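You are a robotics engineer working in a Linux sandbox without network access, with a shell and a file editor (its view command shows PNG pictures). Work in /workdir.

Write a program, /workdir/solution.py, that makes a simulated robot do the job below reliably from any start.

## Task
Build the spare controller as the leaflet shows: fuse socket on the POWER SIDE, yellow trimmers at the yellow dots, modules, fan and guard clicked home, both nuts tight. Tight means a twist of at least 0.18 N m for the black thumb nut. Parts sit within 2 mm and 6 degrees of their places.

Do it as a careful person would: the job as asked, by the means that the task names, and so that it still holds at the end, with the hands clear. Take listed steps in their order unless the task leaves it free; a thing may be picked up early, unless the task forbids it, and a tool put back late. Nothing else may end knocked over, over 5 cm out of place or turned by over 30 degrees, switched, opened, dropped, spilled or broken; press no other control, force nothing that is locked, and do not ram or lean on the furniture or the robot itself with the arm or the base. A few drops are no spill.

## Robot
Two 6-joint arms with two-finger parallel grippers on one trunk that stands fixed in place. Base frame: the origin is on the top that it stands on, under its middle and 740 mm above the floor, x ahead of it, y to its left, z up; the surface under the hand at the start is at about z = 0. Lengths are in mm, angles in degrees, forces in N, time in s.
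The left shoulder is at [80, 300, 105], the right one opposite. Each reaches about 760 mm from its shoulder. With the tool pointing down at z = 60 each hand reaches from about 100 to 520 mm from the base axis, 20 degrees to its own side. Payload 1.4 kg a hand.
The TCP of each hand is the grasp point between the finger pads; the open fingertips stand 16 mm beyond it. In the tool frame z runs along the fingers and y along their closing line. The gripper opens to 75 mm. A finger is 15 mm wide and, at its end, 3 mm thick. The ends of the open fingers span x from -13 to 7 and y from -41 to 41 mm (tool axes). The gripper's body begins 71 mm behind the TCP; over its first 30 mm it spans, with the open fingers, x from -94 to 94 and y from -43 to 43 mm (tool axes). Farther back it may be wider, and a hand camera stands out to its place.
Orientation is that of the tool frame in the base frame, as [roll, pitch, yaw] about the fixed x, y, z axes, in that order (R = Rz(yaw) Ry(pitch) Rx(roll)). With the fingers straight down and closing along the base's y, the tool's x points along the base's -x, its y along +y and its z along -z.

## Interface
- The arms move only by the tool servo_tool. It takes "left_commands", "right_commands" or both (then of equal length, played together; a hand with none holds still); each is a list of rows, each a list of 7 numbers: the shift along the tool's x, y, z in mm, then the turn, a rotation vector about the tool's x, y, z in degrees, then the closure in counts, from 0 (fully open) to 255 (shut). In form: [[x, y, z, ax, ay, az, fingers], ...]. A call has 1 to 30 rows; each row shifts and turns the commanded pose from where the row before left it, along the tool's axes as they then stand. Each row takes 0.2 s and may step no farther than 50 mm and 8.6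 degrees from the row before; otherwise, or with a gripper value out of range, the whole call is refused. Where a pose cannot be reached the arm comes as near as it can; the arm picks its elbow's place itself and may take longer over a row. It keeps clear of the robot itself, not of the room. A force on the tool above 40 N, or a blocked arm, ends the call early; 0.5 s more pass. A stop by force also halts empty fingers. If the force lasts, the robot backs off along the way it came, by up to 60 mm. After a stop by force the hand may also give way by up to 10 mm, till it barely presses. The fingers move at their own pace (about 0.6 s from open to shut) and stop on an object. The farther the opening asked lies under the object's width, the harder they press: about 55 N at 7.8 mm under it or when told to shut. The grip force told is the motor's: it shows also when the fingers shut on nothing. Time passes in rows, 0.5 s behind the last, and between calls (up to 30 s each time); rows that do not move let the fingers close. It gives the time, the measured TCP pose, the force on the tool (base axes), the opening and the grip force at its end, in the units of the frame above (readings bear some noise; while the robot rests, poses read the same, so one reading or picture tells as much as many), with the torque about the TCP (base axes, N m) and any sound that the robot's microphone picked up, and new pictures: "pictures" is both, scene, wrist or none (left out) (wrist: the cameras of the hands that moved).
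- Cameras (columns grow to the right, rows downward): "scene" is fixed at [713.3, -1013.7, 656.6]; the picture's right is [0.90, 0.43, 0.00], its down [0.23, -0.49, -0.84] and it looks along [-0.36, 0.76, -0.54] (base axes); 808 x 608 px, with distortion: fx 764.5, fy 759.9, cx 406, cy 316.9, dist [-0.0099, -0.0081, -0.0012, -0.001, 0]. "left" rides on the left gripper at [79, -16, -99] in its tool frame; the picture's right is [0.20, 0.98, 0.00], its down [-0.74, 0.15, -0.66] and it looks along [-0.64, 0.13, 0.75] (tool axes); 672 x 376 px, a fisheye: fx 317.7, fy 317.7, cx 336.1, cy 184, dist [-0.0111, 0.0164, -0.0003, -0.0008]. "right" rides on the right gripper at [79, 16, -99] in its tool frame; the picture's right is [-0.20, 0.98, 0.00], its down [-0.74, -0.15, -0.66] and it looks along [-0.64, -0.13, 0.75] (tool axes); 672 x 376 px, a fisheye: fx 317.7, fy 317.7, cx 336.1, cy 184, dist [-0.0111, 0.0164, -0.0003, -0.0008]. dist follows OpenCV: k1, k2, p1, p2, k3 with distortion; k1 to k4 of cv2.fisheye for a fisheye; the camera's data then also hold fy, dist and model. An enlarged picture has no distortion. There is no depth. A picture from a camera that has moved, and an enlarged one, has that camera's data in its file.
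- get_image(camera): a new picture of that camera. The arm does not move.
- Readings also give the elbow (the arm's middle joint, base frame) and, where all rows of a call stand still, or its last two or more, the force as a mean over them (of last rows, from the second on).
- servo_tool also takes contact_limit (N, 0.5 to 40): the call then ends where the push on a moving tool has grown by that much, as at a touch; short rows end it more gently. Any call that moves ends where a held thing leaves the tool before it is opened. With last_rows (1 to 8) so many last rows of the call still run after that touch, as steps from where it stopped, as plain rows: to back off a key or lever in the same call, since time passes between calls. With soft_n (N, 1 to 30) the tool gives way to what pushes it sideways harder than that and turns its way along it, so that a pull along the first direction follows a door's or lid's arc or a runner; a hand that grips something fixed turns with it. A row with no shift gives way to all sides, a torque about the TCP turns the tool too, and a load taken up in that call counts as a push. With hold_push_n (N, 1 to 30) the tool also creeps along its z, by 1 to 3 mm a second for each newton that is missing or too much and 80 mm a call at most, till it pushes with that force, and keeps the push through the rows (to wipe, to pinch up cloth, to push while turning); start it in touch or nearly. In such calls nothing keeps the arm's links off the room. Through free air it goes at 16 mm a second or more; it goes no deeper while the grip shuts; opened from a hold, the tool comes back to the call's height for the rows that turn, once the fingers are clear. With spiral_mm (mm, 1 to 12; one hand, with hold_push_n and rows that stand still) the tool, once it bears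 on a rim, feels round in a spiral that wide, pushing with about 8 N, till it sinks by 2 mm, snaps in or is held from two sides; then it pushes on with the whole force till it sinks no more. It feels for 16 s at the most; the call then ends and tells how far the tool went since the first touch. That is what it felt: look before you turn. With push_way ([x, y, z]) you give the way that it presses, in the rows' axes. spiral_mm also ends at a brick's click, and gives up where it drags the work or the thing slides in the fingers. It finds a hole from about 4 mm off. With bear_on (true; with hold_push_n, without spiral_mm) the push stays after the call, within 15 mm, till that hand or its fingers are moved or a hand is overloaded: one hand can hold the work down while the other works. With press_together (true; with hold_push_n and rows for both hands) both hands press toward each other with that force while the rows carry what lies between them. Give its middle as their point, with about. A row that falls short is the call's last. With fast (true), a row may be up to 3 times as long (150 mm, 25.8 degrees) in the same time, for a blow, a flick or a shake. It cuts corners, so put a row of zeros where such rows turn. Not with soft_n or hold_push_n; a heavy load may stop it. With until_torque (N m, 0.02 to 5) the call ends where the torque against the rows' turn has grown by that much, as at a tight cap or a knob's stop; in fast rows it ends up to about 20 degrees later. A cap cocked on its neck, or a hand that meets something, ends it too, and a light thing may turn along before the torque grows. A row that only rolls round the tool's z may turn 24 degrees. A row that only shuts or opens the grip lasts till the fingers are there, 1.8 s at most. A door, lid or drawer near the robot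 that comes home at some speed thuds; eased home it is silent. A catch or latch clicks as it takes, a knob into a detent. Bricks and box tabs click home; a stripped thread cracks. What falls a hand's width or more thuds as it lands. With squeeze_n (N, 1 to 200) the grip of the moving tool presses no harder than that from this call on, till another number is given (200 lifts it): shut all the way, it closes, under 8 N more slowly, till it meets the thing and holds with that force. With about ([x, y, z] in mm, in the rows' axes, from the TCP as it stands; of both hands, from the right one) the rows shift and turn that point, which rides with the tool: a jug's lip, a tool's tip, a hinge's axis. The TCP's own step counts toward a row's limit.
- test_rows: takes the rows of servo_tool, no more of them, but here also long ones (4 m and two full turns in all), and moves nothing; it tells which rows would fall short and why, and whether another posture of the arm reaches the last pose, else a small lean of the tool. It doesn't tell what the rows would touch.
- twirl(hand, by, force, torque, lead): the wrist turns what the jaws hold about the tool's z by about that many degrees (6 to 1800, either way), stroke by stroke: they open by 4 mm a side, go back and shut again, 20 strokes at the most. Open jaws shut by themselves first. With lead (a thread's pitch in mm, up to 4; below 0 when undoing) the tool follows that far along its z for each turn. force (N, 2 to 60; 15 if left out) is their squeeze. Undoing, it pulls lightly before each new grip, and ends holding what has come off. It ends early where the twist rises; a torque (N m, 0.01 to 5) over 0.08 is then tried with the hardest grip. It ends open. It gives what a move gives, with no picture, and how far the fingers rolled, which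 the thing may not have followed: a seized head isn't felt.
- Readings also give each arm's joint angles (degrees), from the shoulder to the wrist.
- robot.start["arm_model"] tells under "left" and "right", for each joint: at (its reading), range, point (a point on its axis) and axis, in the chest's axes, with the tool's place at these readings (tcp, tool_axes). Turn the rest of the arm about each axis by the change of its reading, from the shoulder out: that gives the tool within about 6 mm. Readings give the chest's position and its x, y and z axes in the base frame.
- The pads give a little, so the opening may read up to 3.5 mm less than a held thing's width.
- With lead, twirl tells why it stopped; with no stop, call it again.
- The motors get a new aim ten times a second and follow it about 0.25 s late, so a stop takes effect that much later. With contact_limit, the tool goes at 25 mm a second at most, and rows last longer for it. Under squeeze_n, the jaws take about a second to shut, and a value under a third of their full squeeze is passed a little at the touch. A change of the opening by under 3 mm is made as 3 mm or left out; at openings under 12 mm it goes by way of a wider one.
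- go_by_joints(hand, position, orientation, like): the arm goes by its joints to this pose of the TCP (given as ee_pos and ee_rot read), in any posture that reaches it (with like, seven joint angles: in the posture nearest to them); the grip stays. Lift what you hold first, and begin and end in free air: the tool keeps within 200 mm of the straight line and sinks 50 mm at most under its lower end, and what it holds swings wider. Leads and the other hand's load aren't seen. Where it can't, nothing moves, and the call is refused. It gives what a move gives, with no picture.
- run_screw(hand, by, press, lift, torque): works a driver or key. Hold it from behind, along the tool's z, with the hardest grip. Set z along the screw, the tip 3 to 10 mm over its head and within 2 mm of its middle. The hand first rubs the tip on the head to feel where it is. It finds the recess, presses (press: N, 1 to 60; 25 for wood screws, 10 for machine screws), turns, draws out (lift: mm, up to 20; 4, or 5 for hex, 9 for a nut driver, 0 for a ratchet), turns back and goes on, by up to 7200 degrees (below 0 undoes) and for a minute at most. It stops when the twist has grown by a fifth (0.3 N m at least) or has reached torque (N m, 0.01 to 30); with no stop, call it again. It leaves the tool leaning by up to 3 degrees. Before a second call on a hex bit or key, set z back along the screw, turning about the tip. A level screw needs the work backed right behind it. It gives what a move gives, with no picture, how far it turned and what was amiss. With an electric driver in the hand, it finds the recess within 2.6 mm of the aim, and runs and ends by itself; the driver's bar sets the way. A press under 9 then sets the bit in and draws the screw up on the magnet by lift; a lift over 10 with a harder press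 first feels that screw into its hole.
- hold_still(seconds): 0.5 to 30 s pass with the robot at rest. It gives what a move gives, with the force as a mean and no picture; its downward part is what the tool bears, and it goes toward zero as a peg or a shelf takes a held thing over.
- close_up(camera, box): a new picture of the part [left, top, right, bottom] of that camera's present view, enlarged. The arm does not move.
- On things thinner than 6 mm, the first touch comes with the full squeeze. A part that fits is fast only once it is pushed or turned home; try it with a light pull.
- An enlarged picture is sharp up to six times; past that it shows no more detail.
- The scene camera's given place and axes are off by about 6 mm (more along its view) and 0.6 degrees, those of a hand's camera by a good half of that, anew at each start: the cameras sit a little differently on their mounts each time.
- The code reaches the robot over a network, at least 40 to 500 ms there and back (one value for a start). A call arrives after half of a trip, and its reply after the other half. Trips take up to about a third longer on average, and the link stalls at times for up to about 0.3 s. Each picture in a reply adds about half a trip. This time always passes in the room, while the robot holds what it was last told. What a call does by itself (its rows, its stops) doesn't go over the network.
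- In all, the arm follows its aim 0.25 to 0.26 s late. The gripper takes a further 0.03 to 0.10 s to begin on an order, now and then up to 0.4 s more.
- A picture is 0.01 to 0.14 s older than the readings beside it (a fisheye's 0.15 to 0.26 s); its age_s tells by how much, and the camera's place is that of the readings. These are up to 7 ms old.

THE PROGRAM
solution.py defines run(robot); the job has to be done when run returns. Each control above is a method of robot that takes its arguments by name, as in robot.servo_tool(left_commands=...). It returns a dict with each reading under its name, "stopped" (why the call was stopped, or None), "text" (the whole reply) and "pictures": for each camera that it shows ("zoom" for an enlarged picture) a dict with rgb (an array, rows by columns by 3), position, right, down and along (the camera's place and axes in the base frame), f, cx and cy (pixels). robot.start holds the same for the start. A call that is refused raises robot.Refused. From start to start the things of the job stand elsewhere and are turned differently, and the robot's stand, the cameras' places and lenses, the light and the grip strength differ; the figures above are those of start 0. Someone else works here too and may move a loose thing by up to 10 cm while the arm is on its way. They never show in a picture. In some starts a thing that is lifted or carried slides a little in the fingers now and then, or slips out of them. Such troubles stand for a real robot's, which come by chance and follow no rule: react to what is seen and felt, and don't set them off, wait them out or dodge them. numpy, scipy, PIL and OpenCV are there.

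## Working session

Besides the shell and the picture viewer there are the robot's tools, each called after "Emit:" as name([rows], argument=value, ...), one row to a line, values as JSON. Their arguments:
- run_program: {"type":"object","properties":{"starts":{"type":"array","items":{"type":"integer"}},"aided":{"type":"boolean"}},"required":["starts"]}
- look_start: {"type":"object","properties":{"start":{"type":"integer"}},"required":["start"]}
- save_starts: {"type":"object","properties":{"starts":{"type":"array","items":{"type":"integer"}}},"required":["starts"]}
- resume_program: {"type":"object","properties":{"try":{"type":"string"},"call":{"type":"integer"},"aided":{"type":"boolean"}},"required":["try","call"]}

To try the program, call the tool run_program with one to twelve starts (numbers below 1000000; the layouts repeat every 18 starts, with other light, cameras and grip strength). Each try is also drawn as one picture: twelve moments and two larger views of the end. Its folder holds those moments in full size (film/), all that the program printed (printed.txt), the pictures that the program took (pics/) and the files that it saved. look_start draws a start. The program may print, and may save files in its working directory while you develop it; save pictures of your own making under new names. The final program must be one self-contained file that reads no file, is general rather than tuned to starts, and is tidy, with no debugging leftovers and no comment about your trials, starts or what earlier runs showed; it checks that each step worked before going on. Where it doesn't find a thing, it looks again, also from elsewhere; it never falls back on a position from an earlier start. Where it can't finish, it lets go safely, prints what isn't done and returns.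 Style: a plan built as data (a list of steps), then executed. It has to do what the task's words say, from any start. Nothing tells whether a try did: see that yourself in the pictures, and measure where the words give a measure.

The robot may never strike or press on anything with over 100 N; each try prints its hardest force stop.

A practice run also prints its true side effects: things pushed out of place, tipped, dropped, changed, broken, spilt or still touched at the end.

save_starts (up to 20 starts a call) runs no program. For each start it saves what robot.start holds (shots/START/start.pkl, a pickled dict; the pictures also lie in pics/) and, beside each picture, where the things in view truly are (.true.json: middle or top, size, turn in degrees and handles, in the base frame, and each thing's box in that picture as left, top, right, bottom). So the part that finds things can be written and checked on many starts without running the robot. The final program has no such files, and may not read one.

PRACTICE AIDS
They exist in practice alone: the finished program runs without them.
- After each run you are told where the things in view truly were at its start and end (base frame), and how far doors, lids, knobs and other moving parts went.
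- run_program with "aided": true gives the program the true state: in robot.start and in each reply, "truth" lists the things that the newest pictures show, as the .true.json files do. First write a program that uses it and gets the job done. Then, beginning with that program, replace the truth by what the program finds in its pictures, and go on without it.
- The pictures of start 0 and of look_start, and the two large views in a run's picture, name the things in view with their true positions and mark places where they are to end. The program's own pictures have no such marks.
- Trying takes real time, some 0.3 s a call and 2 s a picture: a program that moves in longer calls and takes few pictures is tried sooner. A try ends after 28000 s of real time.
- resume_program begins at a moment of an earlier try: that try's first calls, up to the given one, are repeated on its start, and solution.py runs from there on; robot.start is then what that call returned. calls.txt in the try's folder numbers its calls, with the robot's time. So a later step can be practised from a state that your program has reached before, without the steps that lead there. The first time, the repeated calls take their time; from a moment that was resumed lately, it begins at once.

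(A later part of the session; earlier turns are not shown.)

```bash
cd /workdir; wc -l src/*.py dev/*.py; ls runs | tail -5; cat runs/013_start11/log.txt | head -80
```

```text
   78 src/a_head.py
  147 src/b_shape.py
  139 src/c_parts.py
  333 src/d_view.py
  229 src/e_arm.py
  124 src/f_bench.py
   38 src/g_calibration.py
  161 src/h_plan.py
   71 src/i_move.py
  190 src/j_look.py
   55 dev/ba.py
   23 dev/fit1.py
   78 dev/lib.py
   59 dev/models.py
    9 dev/rec.py
   43 dev/sv.py
   91 dev/xlib.py
 1868 total
011_start115
011_start116
011_start117
012_start11
013_start11
14 spot hood 0.83x0.84/1.00 
14 spot base 0.80x0.99/1.00 
14 spot hood 0.91x0.84/1.00 
14 spot tray 0.85x0.96/1.00 
14 spot board 0.77x0.84/1.00 
14 spot rail 0.98x0.96/1.00 
14 spot rail 0.96x0.96/1.00 
14 spot fuse 0.83x0.96/1.00 
14 spot terminal block 0.83x0.75/1.00 
14 spot driver 0.94x0.90/1.00 
14 spot driver 0.92x0.90/1.00 
14 spot driver 0.91x0.88/1.00 
14 spot driver 0.91x0.86/1.00 
14 spot driver 0.93x0.84/1.00 
14 spot radio 0.98x0.88/1.00 
14 spot fan 0.97x0.92/1.00 
14 spot guard 0.89x1.00/1.00 
14 spot nut 0.82x0.84/1.00 
14 spot nut 0.80x0.82/1.00 
17 mount 0.89x0.98/0.16 [-2.2  -0.5   3.71 -0.14  0.14  0.2 ]
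18 calibrate 0.80x0.97/0.92 [-14.41   6.89  -4.62   0.71   2.09   0.2 ]
18 trim  [-0.03  0.02  0.26  1.49  1.28 -0.41 -0.2 ]
20 calibrate 0.93x0.98/0.90 [ 0.22  0.46 -0.2   0.17 -0.01  0.26]
20 trim  [ 0.11  0.01  0.26  1.59  1.22 -0.33 -0.45]
22 calibrate 0.59x0.97/0.88 [-2.9  -0.35  3.88  1.79 -3.43  0.58]
22 trim  [ 0.82 -0.66  0.68  1.52  1.33  0.71 -0.71]
24 calibrate 0.90x0.98/0.94 [-0.14 -0.53 -1.22 -0.18  0.46  0.07]
24 trim  [ 0.7  -0.46  0.58  1.51  1.41  0.49 -0.98]
24 CHECKPOINT bearings  
26 update hood 0.92x0.87/0.97 [-2.12  1.75  0.1  -0.04 -0.    0.56]
31 mount 0.93x0.98/0.15 [-1.5  -2.47  2.26 -0.17 -0.05 -0.04]
32 calibrate 0.80x0.97/0.93 [ -8.41 -15.11  -7.81  -4.37  -0.52   2.06]
32 trim  [ 1.36  0.1  -0.56  3.09  3.31 -1.17 -0.78]
34 calibrate 0.71x0.93/0.85 [ 1.81 -3.77  2.18  2.66  0.44  0.82]
34 trim  [ 0.16  0.43 -0.08  2.71  1.52 -2.35 -0.53]
36 calibrate 0.91x0.97/0.91 [ 2.95  2.23 -3.59  0.24 -0.21 -0.87]
36 trim  [ 0.04  0.14  0.53  2.33  1.52 -2.11 -0.31]
38 calibrate 0.59x0.92/0.97 [-4.84 -3.2   4.55 -2.   -1.84 -0.33]
38 trim  [ 0.39  0.26 -0.25  3.27  2.01 -1.86 -0.05]
40 update board 0.87x0.69/0.97 [-6.23 -1.71  2.29  0.45  1.39 -0.81]
42 update fuse 0.98x0.94/1.00 [-5.36 -3.21  1.17 -0.34  1.81 -0.3 ]
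44 update terminal block 0.75x0.85/1.00 [-3.63 -1.9   1.03 -3.53 -2.46 -1.66]
46 update driver 0.88x0.87/1.00 [-9.25 -2.65  1.24 -0.44 -0.2  -0.46]
48 update driver 0.92x0.92/1.00 [-4.99 -0.78  0.65 -0.09  0.46 -0.43]
50 update driver 0.89x0.94/1.00 [-5.12 -2.88  4.02 -0.9   1.1  -0.25]
52 update driver 0.83x0.92/1.00 [ -5.5  -10.01  -2.72   1.44  -1.08  -1.05]
54 update driver 0.79x0.88/1.00 [-8.81 -2.34 -1.24  1.17  0.57  0.96]
56 update radio 0.92x0.91/1.00 [-9.74 -3.38  1.66  0.9   0.5   0.13]
58 update fan 0.95x0.90/0.95 [-1.69 -6.01  0.46  0.07  0.11 -1.18]
60 update guard 1.00x1.00/0.99 [-10.61  -4.49  -0.19  -0.01   0.1   -1.08]
65 update nut 0.72x0.98/1.00 [-5.46  0.61  3.28  0.28  2.72  1.68]
67 update nut 0.75x0.96/1.00 [-7.18  0.33  3.77 -0.78  1.7   0.19]
67 CHECKPOINT inspected  
67 base  [288.   48.6  33.    0. ]
67 leaflet  [583.4  49.7 131.9  -0.9]
67 hood  [378.4 350.8  22.3   0. ]
67 tray  [ 285.9 -195.1    6.    -0. ]
67 board  [125.9 109.1  15.8   4.4]
67 rail  [268.9 329.1   6.   -0. ]
67 rail  [269.  239.3   6.   -0. ]
67 fuse  [351.3 -67.7   4.2   0.7]
67 terminal block  [466.6 -41.    6.8  -0.7]
67 driver  [220.  -74.9   9.5   1.6]
67 driver  [139.1  -6.3   9.4   1.4]
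67 driver  [ 93.3 -58.9  12.6   4.6]
67 driver  [ 449.9 -295.7    4.9   -3. ]
67 driver  [ 449.9 -221.     6.7   -1.2]
67 radio  [ 140.6 -113.8    9.8    1.8]
67 fan  [ 429.2 -115.1   10.1    0.4]
67 guard  [ 367.1 -342.1    4.6   -0.2]
67 nut  [441.2  23.    9.8   2.4]
67 nut  [406.4 102.1  10.5   3.1]
```

```bash
cd /workdir; cat src/a_head.py src/b_shape.py src/c_parts.py
```

```text
"""Builds the spare controller as its leaflet shows.

Every part is found by fitting a model of it to the pictures. A planner chains grasps and
stopovers until a part can be set on its seat from above. Lengths are in mm, angles in degrees.
"""
import itertools
from dataclasses import dataclass
from functools import cache, cached_property

import cv2
import numpy as np
from scipy.optimize import least_squares
from scipy.spatial.transform import Rotation

# ---------------------------------------------------------------- poses

UP = np.array([0.0, 0.0, 1.0])
inv = np.linalg.inv
norm = np.linalg.norm


def pose(shift=(0, 0, 0), turn=(0, 0, 0)):
    """A 4 x 4 pose from a shift and a rotation vector."""
    matrix = np.eye(4)
    matrix[:3, :3] = cv2.Rodrigues(np.radians(np.asarray(turn, float)))[0]
    matrix[:3, 3] = shift
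    return matrix


def spin(x=0, y=0, z=0):
    return pose(turn=(x, y, z))


def moved(frame, shift):
    """The same pose, shifted along the outer axes."""
    return pose(shift) @ frame


def placed(frame, point):
    """The same attitude at another point."""
    return moved(frame, np.asarray(point) - frame[:3, 3])


def turn_of(frame):
    return np.degrees(Rotation.from_matrix(frame[:3, :3]).as_rotvec())


def heading(vector):
    return np.degrees(np.arctan2(vector[1], vector[0]))


def angle_between(a, b):
    return np.degrees(np.arctan2(norm(np.cross(a, b)), np.dot(a, b)))


def carry(frame, points):
    """Points, given in a frame or a stack of frames, in the outer axes."""
    points = np.asarray(points, float)
    if frame.ndim == 2:
        return points @ frame[:3, :3].T + frame[:3, 3]
    return points @ frame[:, :3, :3].transpose(0, 2, 1) + frame[:, None, :3, 3]


def offset(frame, target):
    """Shift and turn, in the outer axes, that take a frame to a target."""
    return np.r_[target[:3, 3] - frame[:3, 3], turn_of(target @ inv(frame))]


def nudged(frame, step):
    """The inverse of offset."""
    return placed(spin(*step[3:]) @ frame, frame[:3, 3] + step[:3])


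def aligning(a, b):
    """The least turn that lays direction a along direction b."""
    axis = np.cross(a, b)
    return spin(*axis / (norm(axis) + 1e-12) * angle_between(a, b))


# ---------------------------------------------------------------- shapes

# Each paint's hue and its spread, and the ranges of its saturation and of its brightness over the bench's.
PAINTS = {
    "bench": (-50, 2, 0.22, 0.42, -0.8, 0.1),
    "wood": (-68, 2, 0.22, 0.5, 0.33, 1.2),
    "paper": (-60, 10, 0.03, 0.17, -0.1, 1.5),
    "black": (-40, 15, -0.12, 0.14, -3.0, -0.3),
    "metal": (-40, 10, -0.1, 0.12, -0.6, 1.5),
    "white": (-40, 10, -0.05, 0.08, 0.0, 1.5),
    "blue": (154, 4, 0.3, 0.7, -0.7, 0.7),
    "board": (212, 3, 0.25, 1.2, -1.2, 0.4),
    "green": (222, 5, 0.5, 1.4, -1.2, 0.5),
    "red": (-8, 4, 0.55, 1.6, -1.2, 0.5),
    "purple": (53, 7, 0.28, 1.1, -1.4, 0.6),
    "navy": (123, 6, 0.3, 1.1, -1.2, 0.6),
    "yellow": (-79, 3, 0.55, 1.5, -0.8, 0.7),
    "any": (0, 1e3, -9, 9, -9, 9),
    "other": (0, 1e3, -9, 9, -9, 9),
}
PAINT = {name: number for number, name in enumerate(PAINTS)}
ANY = PAINT["any"]


@dataclass
class Solid:
    """A convex body between two outlines, each counter-clockwise as seen from the top."""
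    foot: np.ndarray
    top: np.ndarray
    paint: str
    rounding: float = 0.0


def prism(outline, z, paint, rounding=0.0):
    foot, top = (np.c_[outline, np.full(len(outline), height)] for height in z)
    return Solid(foot, top, paint, rounding)


def span(half, middle=0.0):
    return middle - half, middle + half


def box(x, y, z, paint, rounding=0.0):
    return prism([(x[0], y[0]), (x[1], y[0]), (x[1], y[1]), (x[0], y[1])], z, paint, rounding)


def rod(x, y, radius, z, paint, sides=12, start=0.0):
    angles = np.radians(start + np.arange(sides) * 360 / sides)
    return prism(np.c_[x + radius * np.cos(angles), y + radius * np.sin(angles)], z, paint)


def dot(x, y, radius, z, paint, sides=12):
    """A round mark or hole in a face at height z."""
    return rod(x, y, radius, (z - 0.05, z + 0.02), paint, sides)


def walls(x, y, thick, z, paint):
    return [box(x, (y[0], y[0] + thick), z, paint), box(x, (y[1] - thick, y[1]), z, paint),
            box((x[0], x[0] + thick), y, z, paint), box((x[1] - thick, x[1]), y, z, paint)]


def shifted(frame, solid):
    return Solid(carry(frame, solid.foot), carry(frame, solid.top), solid.paint)


class Shape:
    """Painted convex solids, with their faces as planes and their edges as segments."""

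    def __init__(self, solids):
        self.solids = solids
        normals, points, paints, first, edges, sides, rounding = [], [], [], [], [], [], []
        for solid in solids:
            count, start = len(solid.foot), len(normals)
            first.append(start)
            for i in range(count):
                j = (i + 1) % count
                normals.append(np.cross(solid.top[j] - solid.foot[i], solid.top[i] - solid.foot[j]))
                points.append((solid.top[i] + solid.top[j] + solid.foot[i] + solid.foot[j]) / 4)
                edges += [(solid.foot[i], solid.foot[j]), (solid.top[i], solid.top[j]),
                          (solid.foot[j], solid.top[j])]
                sides += [(start + i, start + count), (start + i, start + count + 1),
                          (start + i, start + j)]
            for ring, sign in ((solid.foot, -1), (solid.top, 1)):
                normals.append(sign * np.cross(ring, np.roll(ring, -1, 0)).sum(0))
                points.append(ring.mean(0))
            paints += [PAINT[solid.paint]] * (count + 2)
            rounding += [solid.rounding] * 3 * count
        self.normals = np.array(normals) / norm(normals, axis=1)[:, None]
        self.levels = (self.normals * points).sum(1)
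        self.paints, self.first = np.array(paints), np.array(first + [len(normals)])
        self.edges, self.sides, self.rounding = np.array(edges), np.array(sides), np.array(rounding)
        corners = [np.r_[solid.foot, solid.top] for solid in solids]
        self.bounds = np.array([(points.min(0), points.max(0)) for points in corners])
        self.corners = np.concatenate(corners)
        self.middle = (self.corners.min(0) + self.corners.max(0)) / 2
        self.radius = norm(self.corners - self.middle, axis=1).max()

    def cast(self, eye, rays):
        """For unit rays from the eye: how far each goes, and the face that it meets (or -1)."""
        depth, face = np.full(len(rays), np.inf), np.full(len(rays), -1)
        middles = self.bounds.mean(1) - eye
        reach = (middles ** 2).sum(1) - (np.ptp(self.bounds, axis=1) ** 2).sum(1) / 4
        near = (middles @ rays.T) ** 2 >= reach[:, None]
        gaps = self.levels - self.normals @ eye
        for start, end, aimed in zip(self.first, self.first[1:], near):
            aimed = np.flatnonzero(aimed)
            slope = rays[aimed] @ self.normals[start:end].T + 1e-12
            cut = gaps[start:end] / slope
            entries = np.where(slope < 0, cut, -np.inf)
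            entry = entries.max(1)
            hit = (entry < np.where(slope > 0, cut, np.inf).min(1)) & (entry > 0)
            hit &= entry < depth[aimed]
            depth[aimed[hit]], face[aimed[hit]] = entry[hit], start + entries[hit].argmax(1)
        return depth, face

    def skin(self, pitch):
        """Points no farther apart than the pitch all over the faces, and the normal at each."""
        points, faces = [], []
        for solid, first in zip(self.solids, self.first):
            count = len(solid.foot)
            for i in range(count):
                j = (i + 1) % count
                patches = [(i, solid.foot[i], solid.foot[j], solid.top[i], solid.top[j])]
                if i < count // 2 - 1:
                    patches += [(count + k, ring[i], ring[j], ring[-1 - i], ring[-1 - j])
                                for k, ring in enumerate((solid.foot, solid.top))]
                for face, a, b, c, d in patches:
                    u, v = (np.linspace(0, 1, int(np.ceil(norm(sides, axis=1).max() / pitch)) + 1)[:, None]
                            for sides in ([b - a, d - c], [c - a, d - b]))
                    near, far = a + u * (b - a), c + u * (d - c)
                    points += list((near + v[:, None] * (far - near)).reshape(-1, 3))
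                    faces += [first + face] * len(u) * len(v)
        return np.array(points), self.normals[faces]

    def edge_points(self, edge, share, eye):
        """Points along edges, where their rounding shows them to the eye."""
        start, end = self.edges[edge, 0], self.edges[edge, 1]
        points = start + (end - start) * share[:, None]
        normals = self.normals[self.sides[edge]]
        outward = normals.sum(1)
        across = np.cross(end - start, points - eye)
        across *= np.sign((across * outward).sum(1))[:, None]
        facing = (normals * (eye - points)[:, None]).sum(2) > 0
        shown = np.where(facing.all(1)[:, None], outward, across)
        shown /= norm(shown, axis=1)[:, None] + 1e-9
        return points + self.rounding[edge, None] * (shown - outward)


# ---------------------------------------------------------------- the kit

STUD_X, STUD_TOP, RIM, POST_TOP, BOARD_TOP, SOCKET_TOP, HOOD_TOP = 68, 66, 15.5, 9.6, 1.6, 8.2, 34.7
DRIVER_SOCKETS = [(26 * column, 27) for column in range(-2, 3)]
RADIO_SOCKET, TERMINAL_SOCKET, FUSE_SOCKET = (46, -32), (0, -35), (-46, -33)


def socket(middle, half_x, half_y, paint="black"):
    return walls(span(half_x + 2.64, middle[0]), span(half_y + 2.62, middle[1]), 2.23,
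                 (BOARD_TOP, SOCKET_TOP), paint)


def both(x):
    return -x, x


BASE = Shape([
    box(span(83), span(53), (0, 3), "blue"), *walls(span(83), span(53), 3, (0, RIM), "blue"),
    box(span(105), span(12), (0, 3.2), "blue"),
    *[rod(x, y, 5, (3, POST_TOP), "blue") for x in (-70, 0, 70) for y in both(40)],
    *[rod(x, 0, 4.6, (3, 6.2), "metal") for x in both(95)],
    *[rod(x, 0, 2.45, z, paint, 8) for x in both(STUD_X)
      for z, paint in (((3, 55), "any"), ((55, STUD_TOP), "metal"))]])
BOARD = Shape([
    box(span(78), span(48), (0, BOARD_TOP), "board"),
    *[wall for middle in DRIVER_SOCKETS for wall in socket(middle, 6, 8.5)],
    *socket(RADIO_SOCKET, 9, 6), *socket(TERMINAL_SOCKET, 10, 4, "green"), *socket(FUSE_SOCKET, 8, 2),
    *[dot(x, 10.9, 2.7, BOARD_TOP, "yellow", 8) for x, _ in DRIVER_SOCKETS],
    *[dot(x, 0, 3.2, BOARD_TOP, "any") for x in both(STUD_X)],
    box(span(7, 38), span(7, -7), (BOARD_TOP, 2.8), "black"),
    *[rod(x, -8, 3.5, z, paint) for x in (-34, -46)
      for z, paint in (((BOARD_TOP, 9.4), "black"), ((9.4, 9.6), "metal"))],
    box(span(15), span(6.9, -8), (BOARD_TOP, 3.6), "metal"),
    *[box(span(0.78, x), span(6.9, -8), (BOARD_TOP, 19.4), "metal") for x in np.linspace(-14.25, 14.25, 7)]])
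DRIVER = Shape([
    box(span(6), span(8.5), (0, 9), "black", 1.0), box(span(8), span(11), (9, 11.1), "purple", 0.3),
    box(span(6.65), (-4.2, 10), (11.1, 24.1), "metal", 0.3),
    box(span(3.1), (-10.7, -5.8), (11.1, 15.2), "yellow", 0.5)])
RADIO = Shape([
    box(span(9), span(6), (0, 9), "black", 1.0), box(span(12.5), span(8), (9, 11.1), "navy", 0.3),
    box(span(9), span(6.2), (11.1, 20.1), "metal", 0.8)])
TERMINAL = Shape([
    box(span(10), span(4), (0, 7.7), "green", 1.0), box(span(11), span(6.5), (7.7, 21.7), "green", 1.0),
    *[rod(x, 0, 1.75, (21.7, 22.5), "metal", 8) for x in (-7.5, -2.5, 2.5, 7.5)]])
FUSE = Shape([box(span(8), span(2.05), (0, 7.7), "red", 0.7), box(span(9.5), span(3.5), (7.7, 20.7), "red", 0.7)])
HOOD = Shape([
    box(span(83), span(53), (0, HOOD_TOP), "blue"), *walls(span(28.3), span(28.3), 2.9, (HOOD_TOP, 44.4), "blue"),
    dot(0, 0, 22, HOOD_TOP, "black", 24), *[dot(x, 0, 3.3, HOOD_TOP, "any") for x in both(STUD_X)]])
FAN = Shape([
    prism([(-22, -25), (22, -25), (25, -22), (25, 22), (22, 25), (-22, 25), (-25, 22), (-25, -22)],
          (0, 19.2), "black"), dot(0, 0, 9.2, 19.2, "white", 16)])
GUARD = Shape([
    box(span(28), span(28), (0, 9.5), "white"),
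    *[box(span(4.37, 11.22 * x), span(4.37, 11.22 * y), (9.45, 9.52), "any")
      for x, y in itertools.product((-1.5, -0.5, 0.5, 1.5), repeat=2)]])
NUT = Shape([
    rod(0, 0, 6, (0, 3), "any", 8), rod(0, 0, 13.3, (3, 14.7), "black", 8, 22.5),
    dot(0, 0, 4.3, 14.7, "white"), dot(0, 0, 2.85, 14.73, "black")])
TRAY, RAIL = (Shape([box(span(x), span(y), (0, 11.9), "any"), box(span(x), span(y), (11.9, 12), "wood")])
              for x, y in ((95, 55), (45, 6)))
LEAFLET = Shape([shifted(spin(x=63), box(span(210), (0, 297), (-2, 0), "paper"))])
# The room that the leaflet's stand and the wall behind it take up.
BACKDROP = Shape([box(span(210), (10 * step, 195), (0, 20 * step + 15), "other") for step in range(14)]
                 + [box(span(3000), (200, 600), (0, 1000), "other")])


@dataclass
class Pinch:
    """Where the fingers may close on a part: their axis, and the box that the fingertips keep to."""
    axis: int
    x: tuple
    y: tuple
    z: tuple


@dataclass(eq=False)
class Kind:
    """A kind of part. Its frame stands at the middle of its underside, as it is when fitted."""
    name: str
    shape: Shape
    key: str                # the paint by which it is spotted
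    symmetry: int = 1       # how often it looks the same in a full turn
    count: int = 1
    pinches: tuple = ()
    lying: tuple = ()       # how else than upright it may rest
    lean: float = 0.0       # how far from upright it may be let go, and still stand

    @property
    def rests(self):
        return [np.eye(4), *self.lying]

    @property
    def turns(self):
        return [spin(z=360 * step / self.symmetry) for step in range(self.symmetry)]

    def resting(self, attitude, point, level=0.0):
        """Its pose in this attitude, with its middle over a point and its foot on a level."""
        frame = placed(attitude, (0, 0, 0))
        middle, corners = carry(frame, self.shape.middle), carry(frame, self.shape.corners)
        return moved(frame, (*(point[:2] - middle[:2]), level - corners[:, 2].min()))

    def attitudes(self, step):
        """Every way in which it may rest, turned in such steps."""
        return [spin(z=yaw) @ rest for number, rest in enumerate(self.rests)
                for yaw in np.arange(0, 360 / (1 if number else self.symmetry), step)]

    def apart(self, a, b):
        """The angle between two of its poses, as far as they can be told apart."""
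        return min(norm(turn_of(inv(a) @ b @ turn)) for turn in self.turns)


ON_FLANK = (spin(x=90),)
KINDS = {kind.name: kind for kind in [
    Kind("base", BASE, "blue", 2),
    Kind("leaflet", LEAFLET, "paper"),
    Kind("tray", TRAY, "wood", 2),
    Kind("rail", RAIL, "wood", 2, count=2),
    Kind("board", BOARD, "board", pinches=(
        Pinch(0, span(15), span(6, -8), (4.5, 19)), Pinch(1, span(6), span(6.9, -8), (4.5, 19)))),
    Kind("driver", DRIVER, "purple", count=5, lying=(spin(y=94), spin(y=-94)), lean=10, pinches=(
        Pinch(0, span(6.65), span(5.5, 3), (13, 24)), Pinch(1, span(4.5), span(7.1, 2.9), (16.5, 27)),
        Pinch(1, span(5), span(11), (4, 16)), Pinch(2, span(4.5), span(5.5, 3), (0, 24.1)))),
    Kind("radio", RADIO, "navy", 2, lying=ON_FLANK, lean=8, pinches=(
        Pinch(0, span(9), span(4.5), (12.8, 23)), Pinch(1, span(5.5), span(6.2), (12.8, 22)),
        Pinch(0, span(12.5), span(5), (4, 16)), Pinch(2, span(5.5), span(4.5), (0, 20.1)))),
    Kind("terminal block", TERMINAL, "green", 2, lying=ON_FLANK, lean=6, pinches=(
        Pinch(0, span(11), span(4), (11, 20)), Pinch(1, span(5.5), span(6.5), (10.5, 20)),
        Pinch(2, span(5.5), span(4), (0, 22)))),
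    Kind("fuse", FUSE, "red", 2, lying=ON_FLANK, lean=2, pinches=(
        Pinch(0, span(9.5), span(2.3), (10.5, 19)), Pinch(1, span(5.5), span(3.5), (10, 19)),
        Pinch(2, span(5.5), span(2.3), (0, 20.7)))),
    Kind("hood", HOOD, "blue", 2, pinches=(
        Pinch(0, span(28.3), span(9), (36.5, 44)), Pinch(1, span(9), span(28.3), (36.5, 44)))),
    Kind("fan", FAN, "black", 4, pinches=(Pinch(0, span(25), span(9), (11.5, 19)),)),
    Kind("guard", GUARD, "white", 4, pinches=(Pinch(0, span(28), span(9), (2, 9.5)),)),
    Kind("nut", NUT, "black", 8, count=2, pinches=(Pinch(0, span(12.4), span(6), (4, 14)),)),
]}
```

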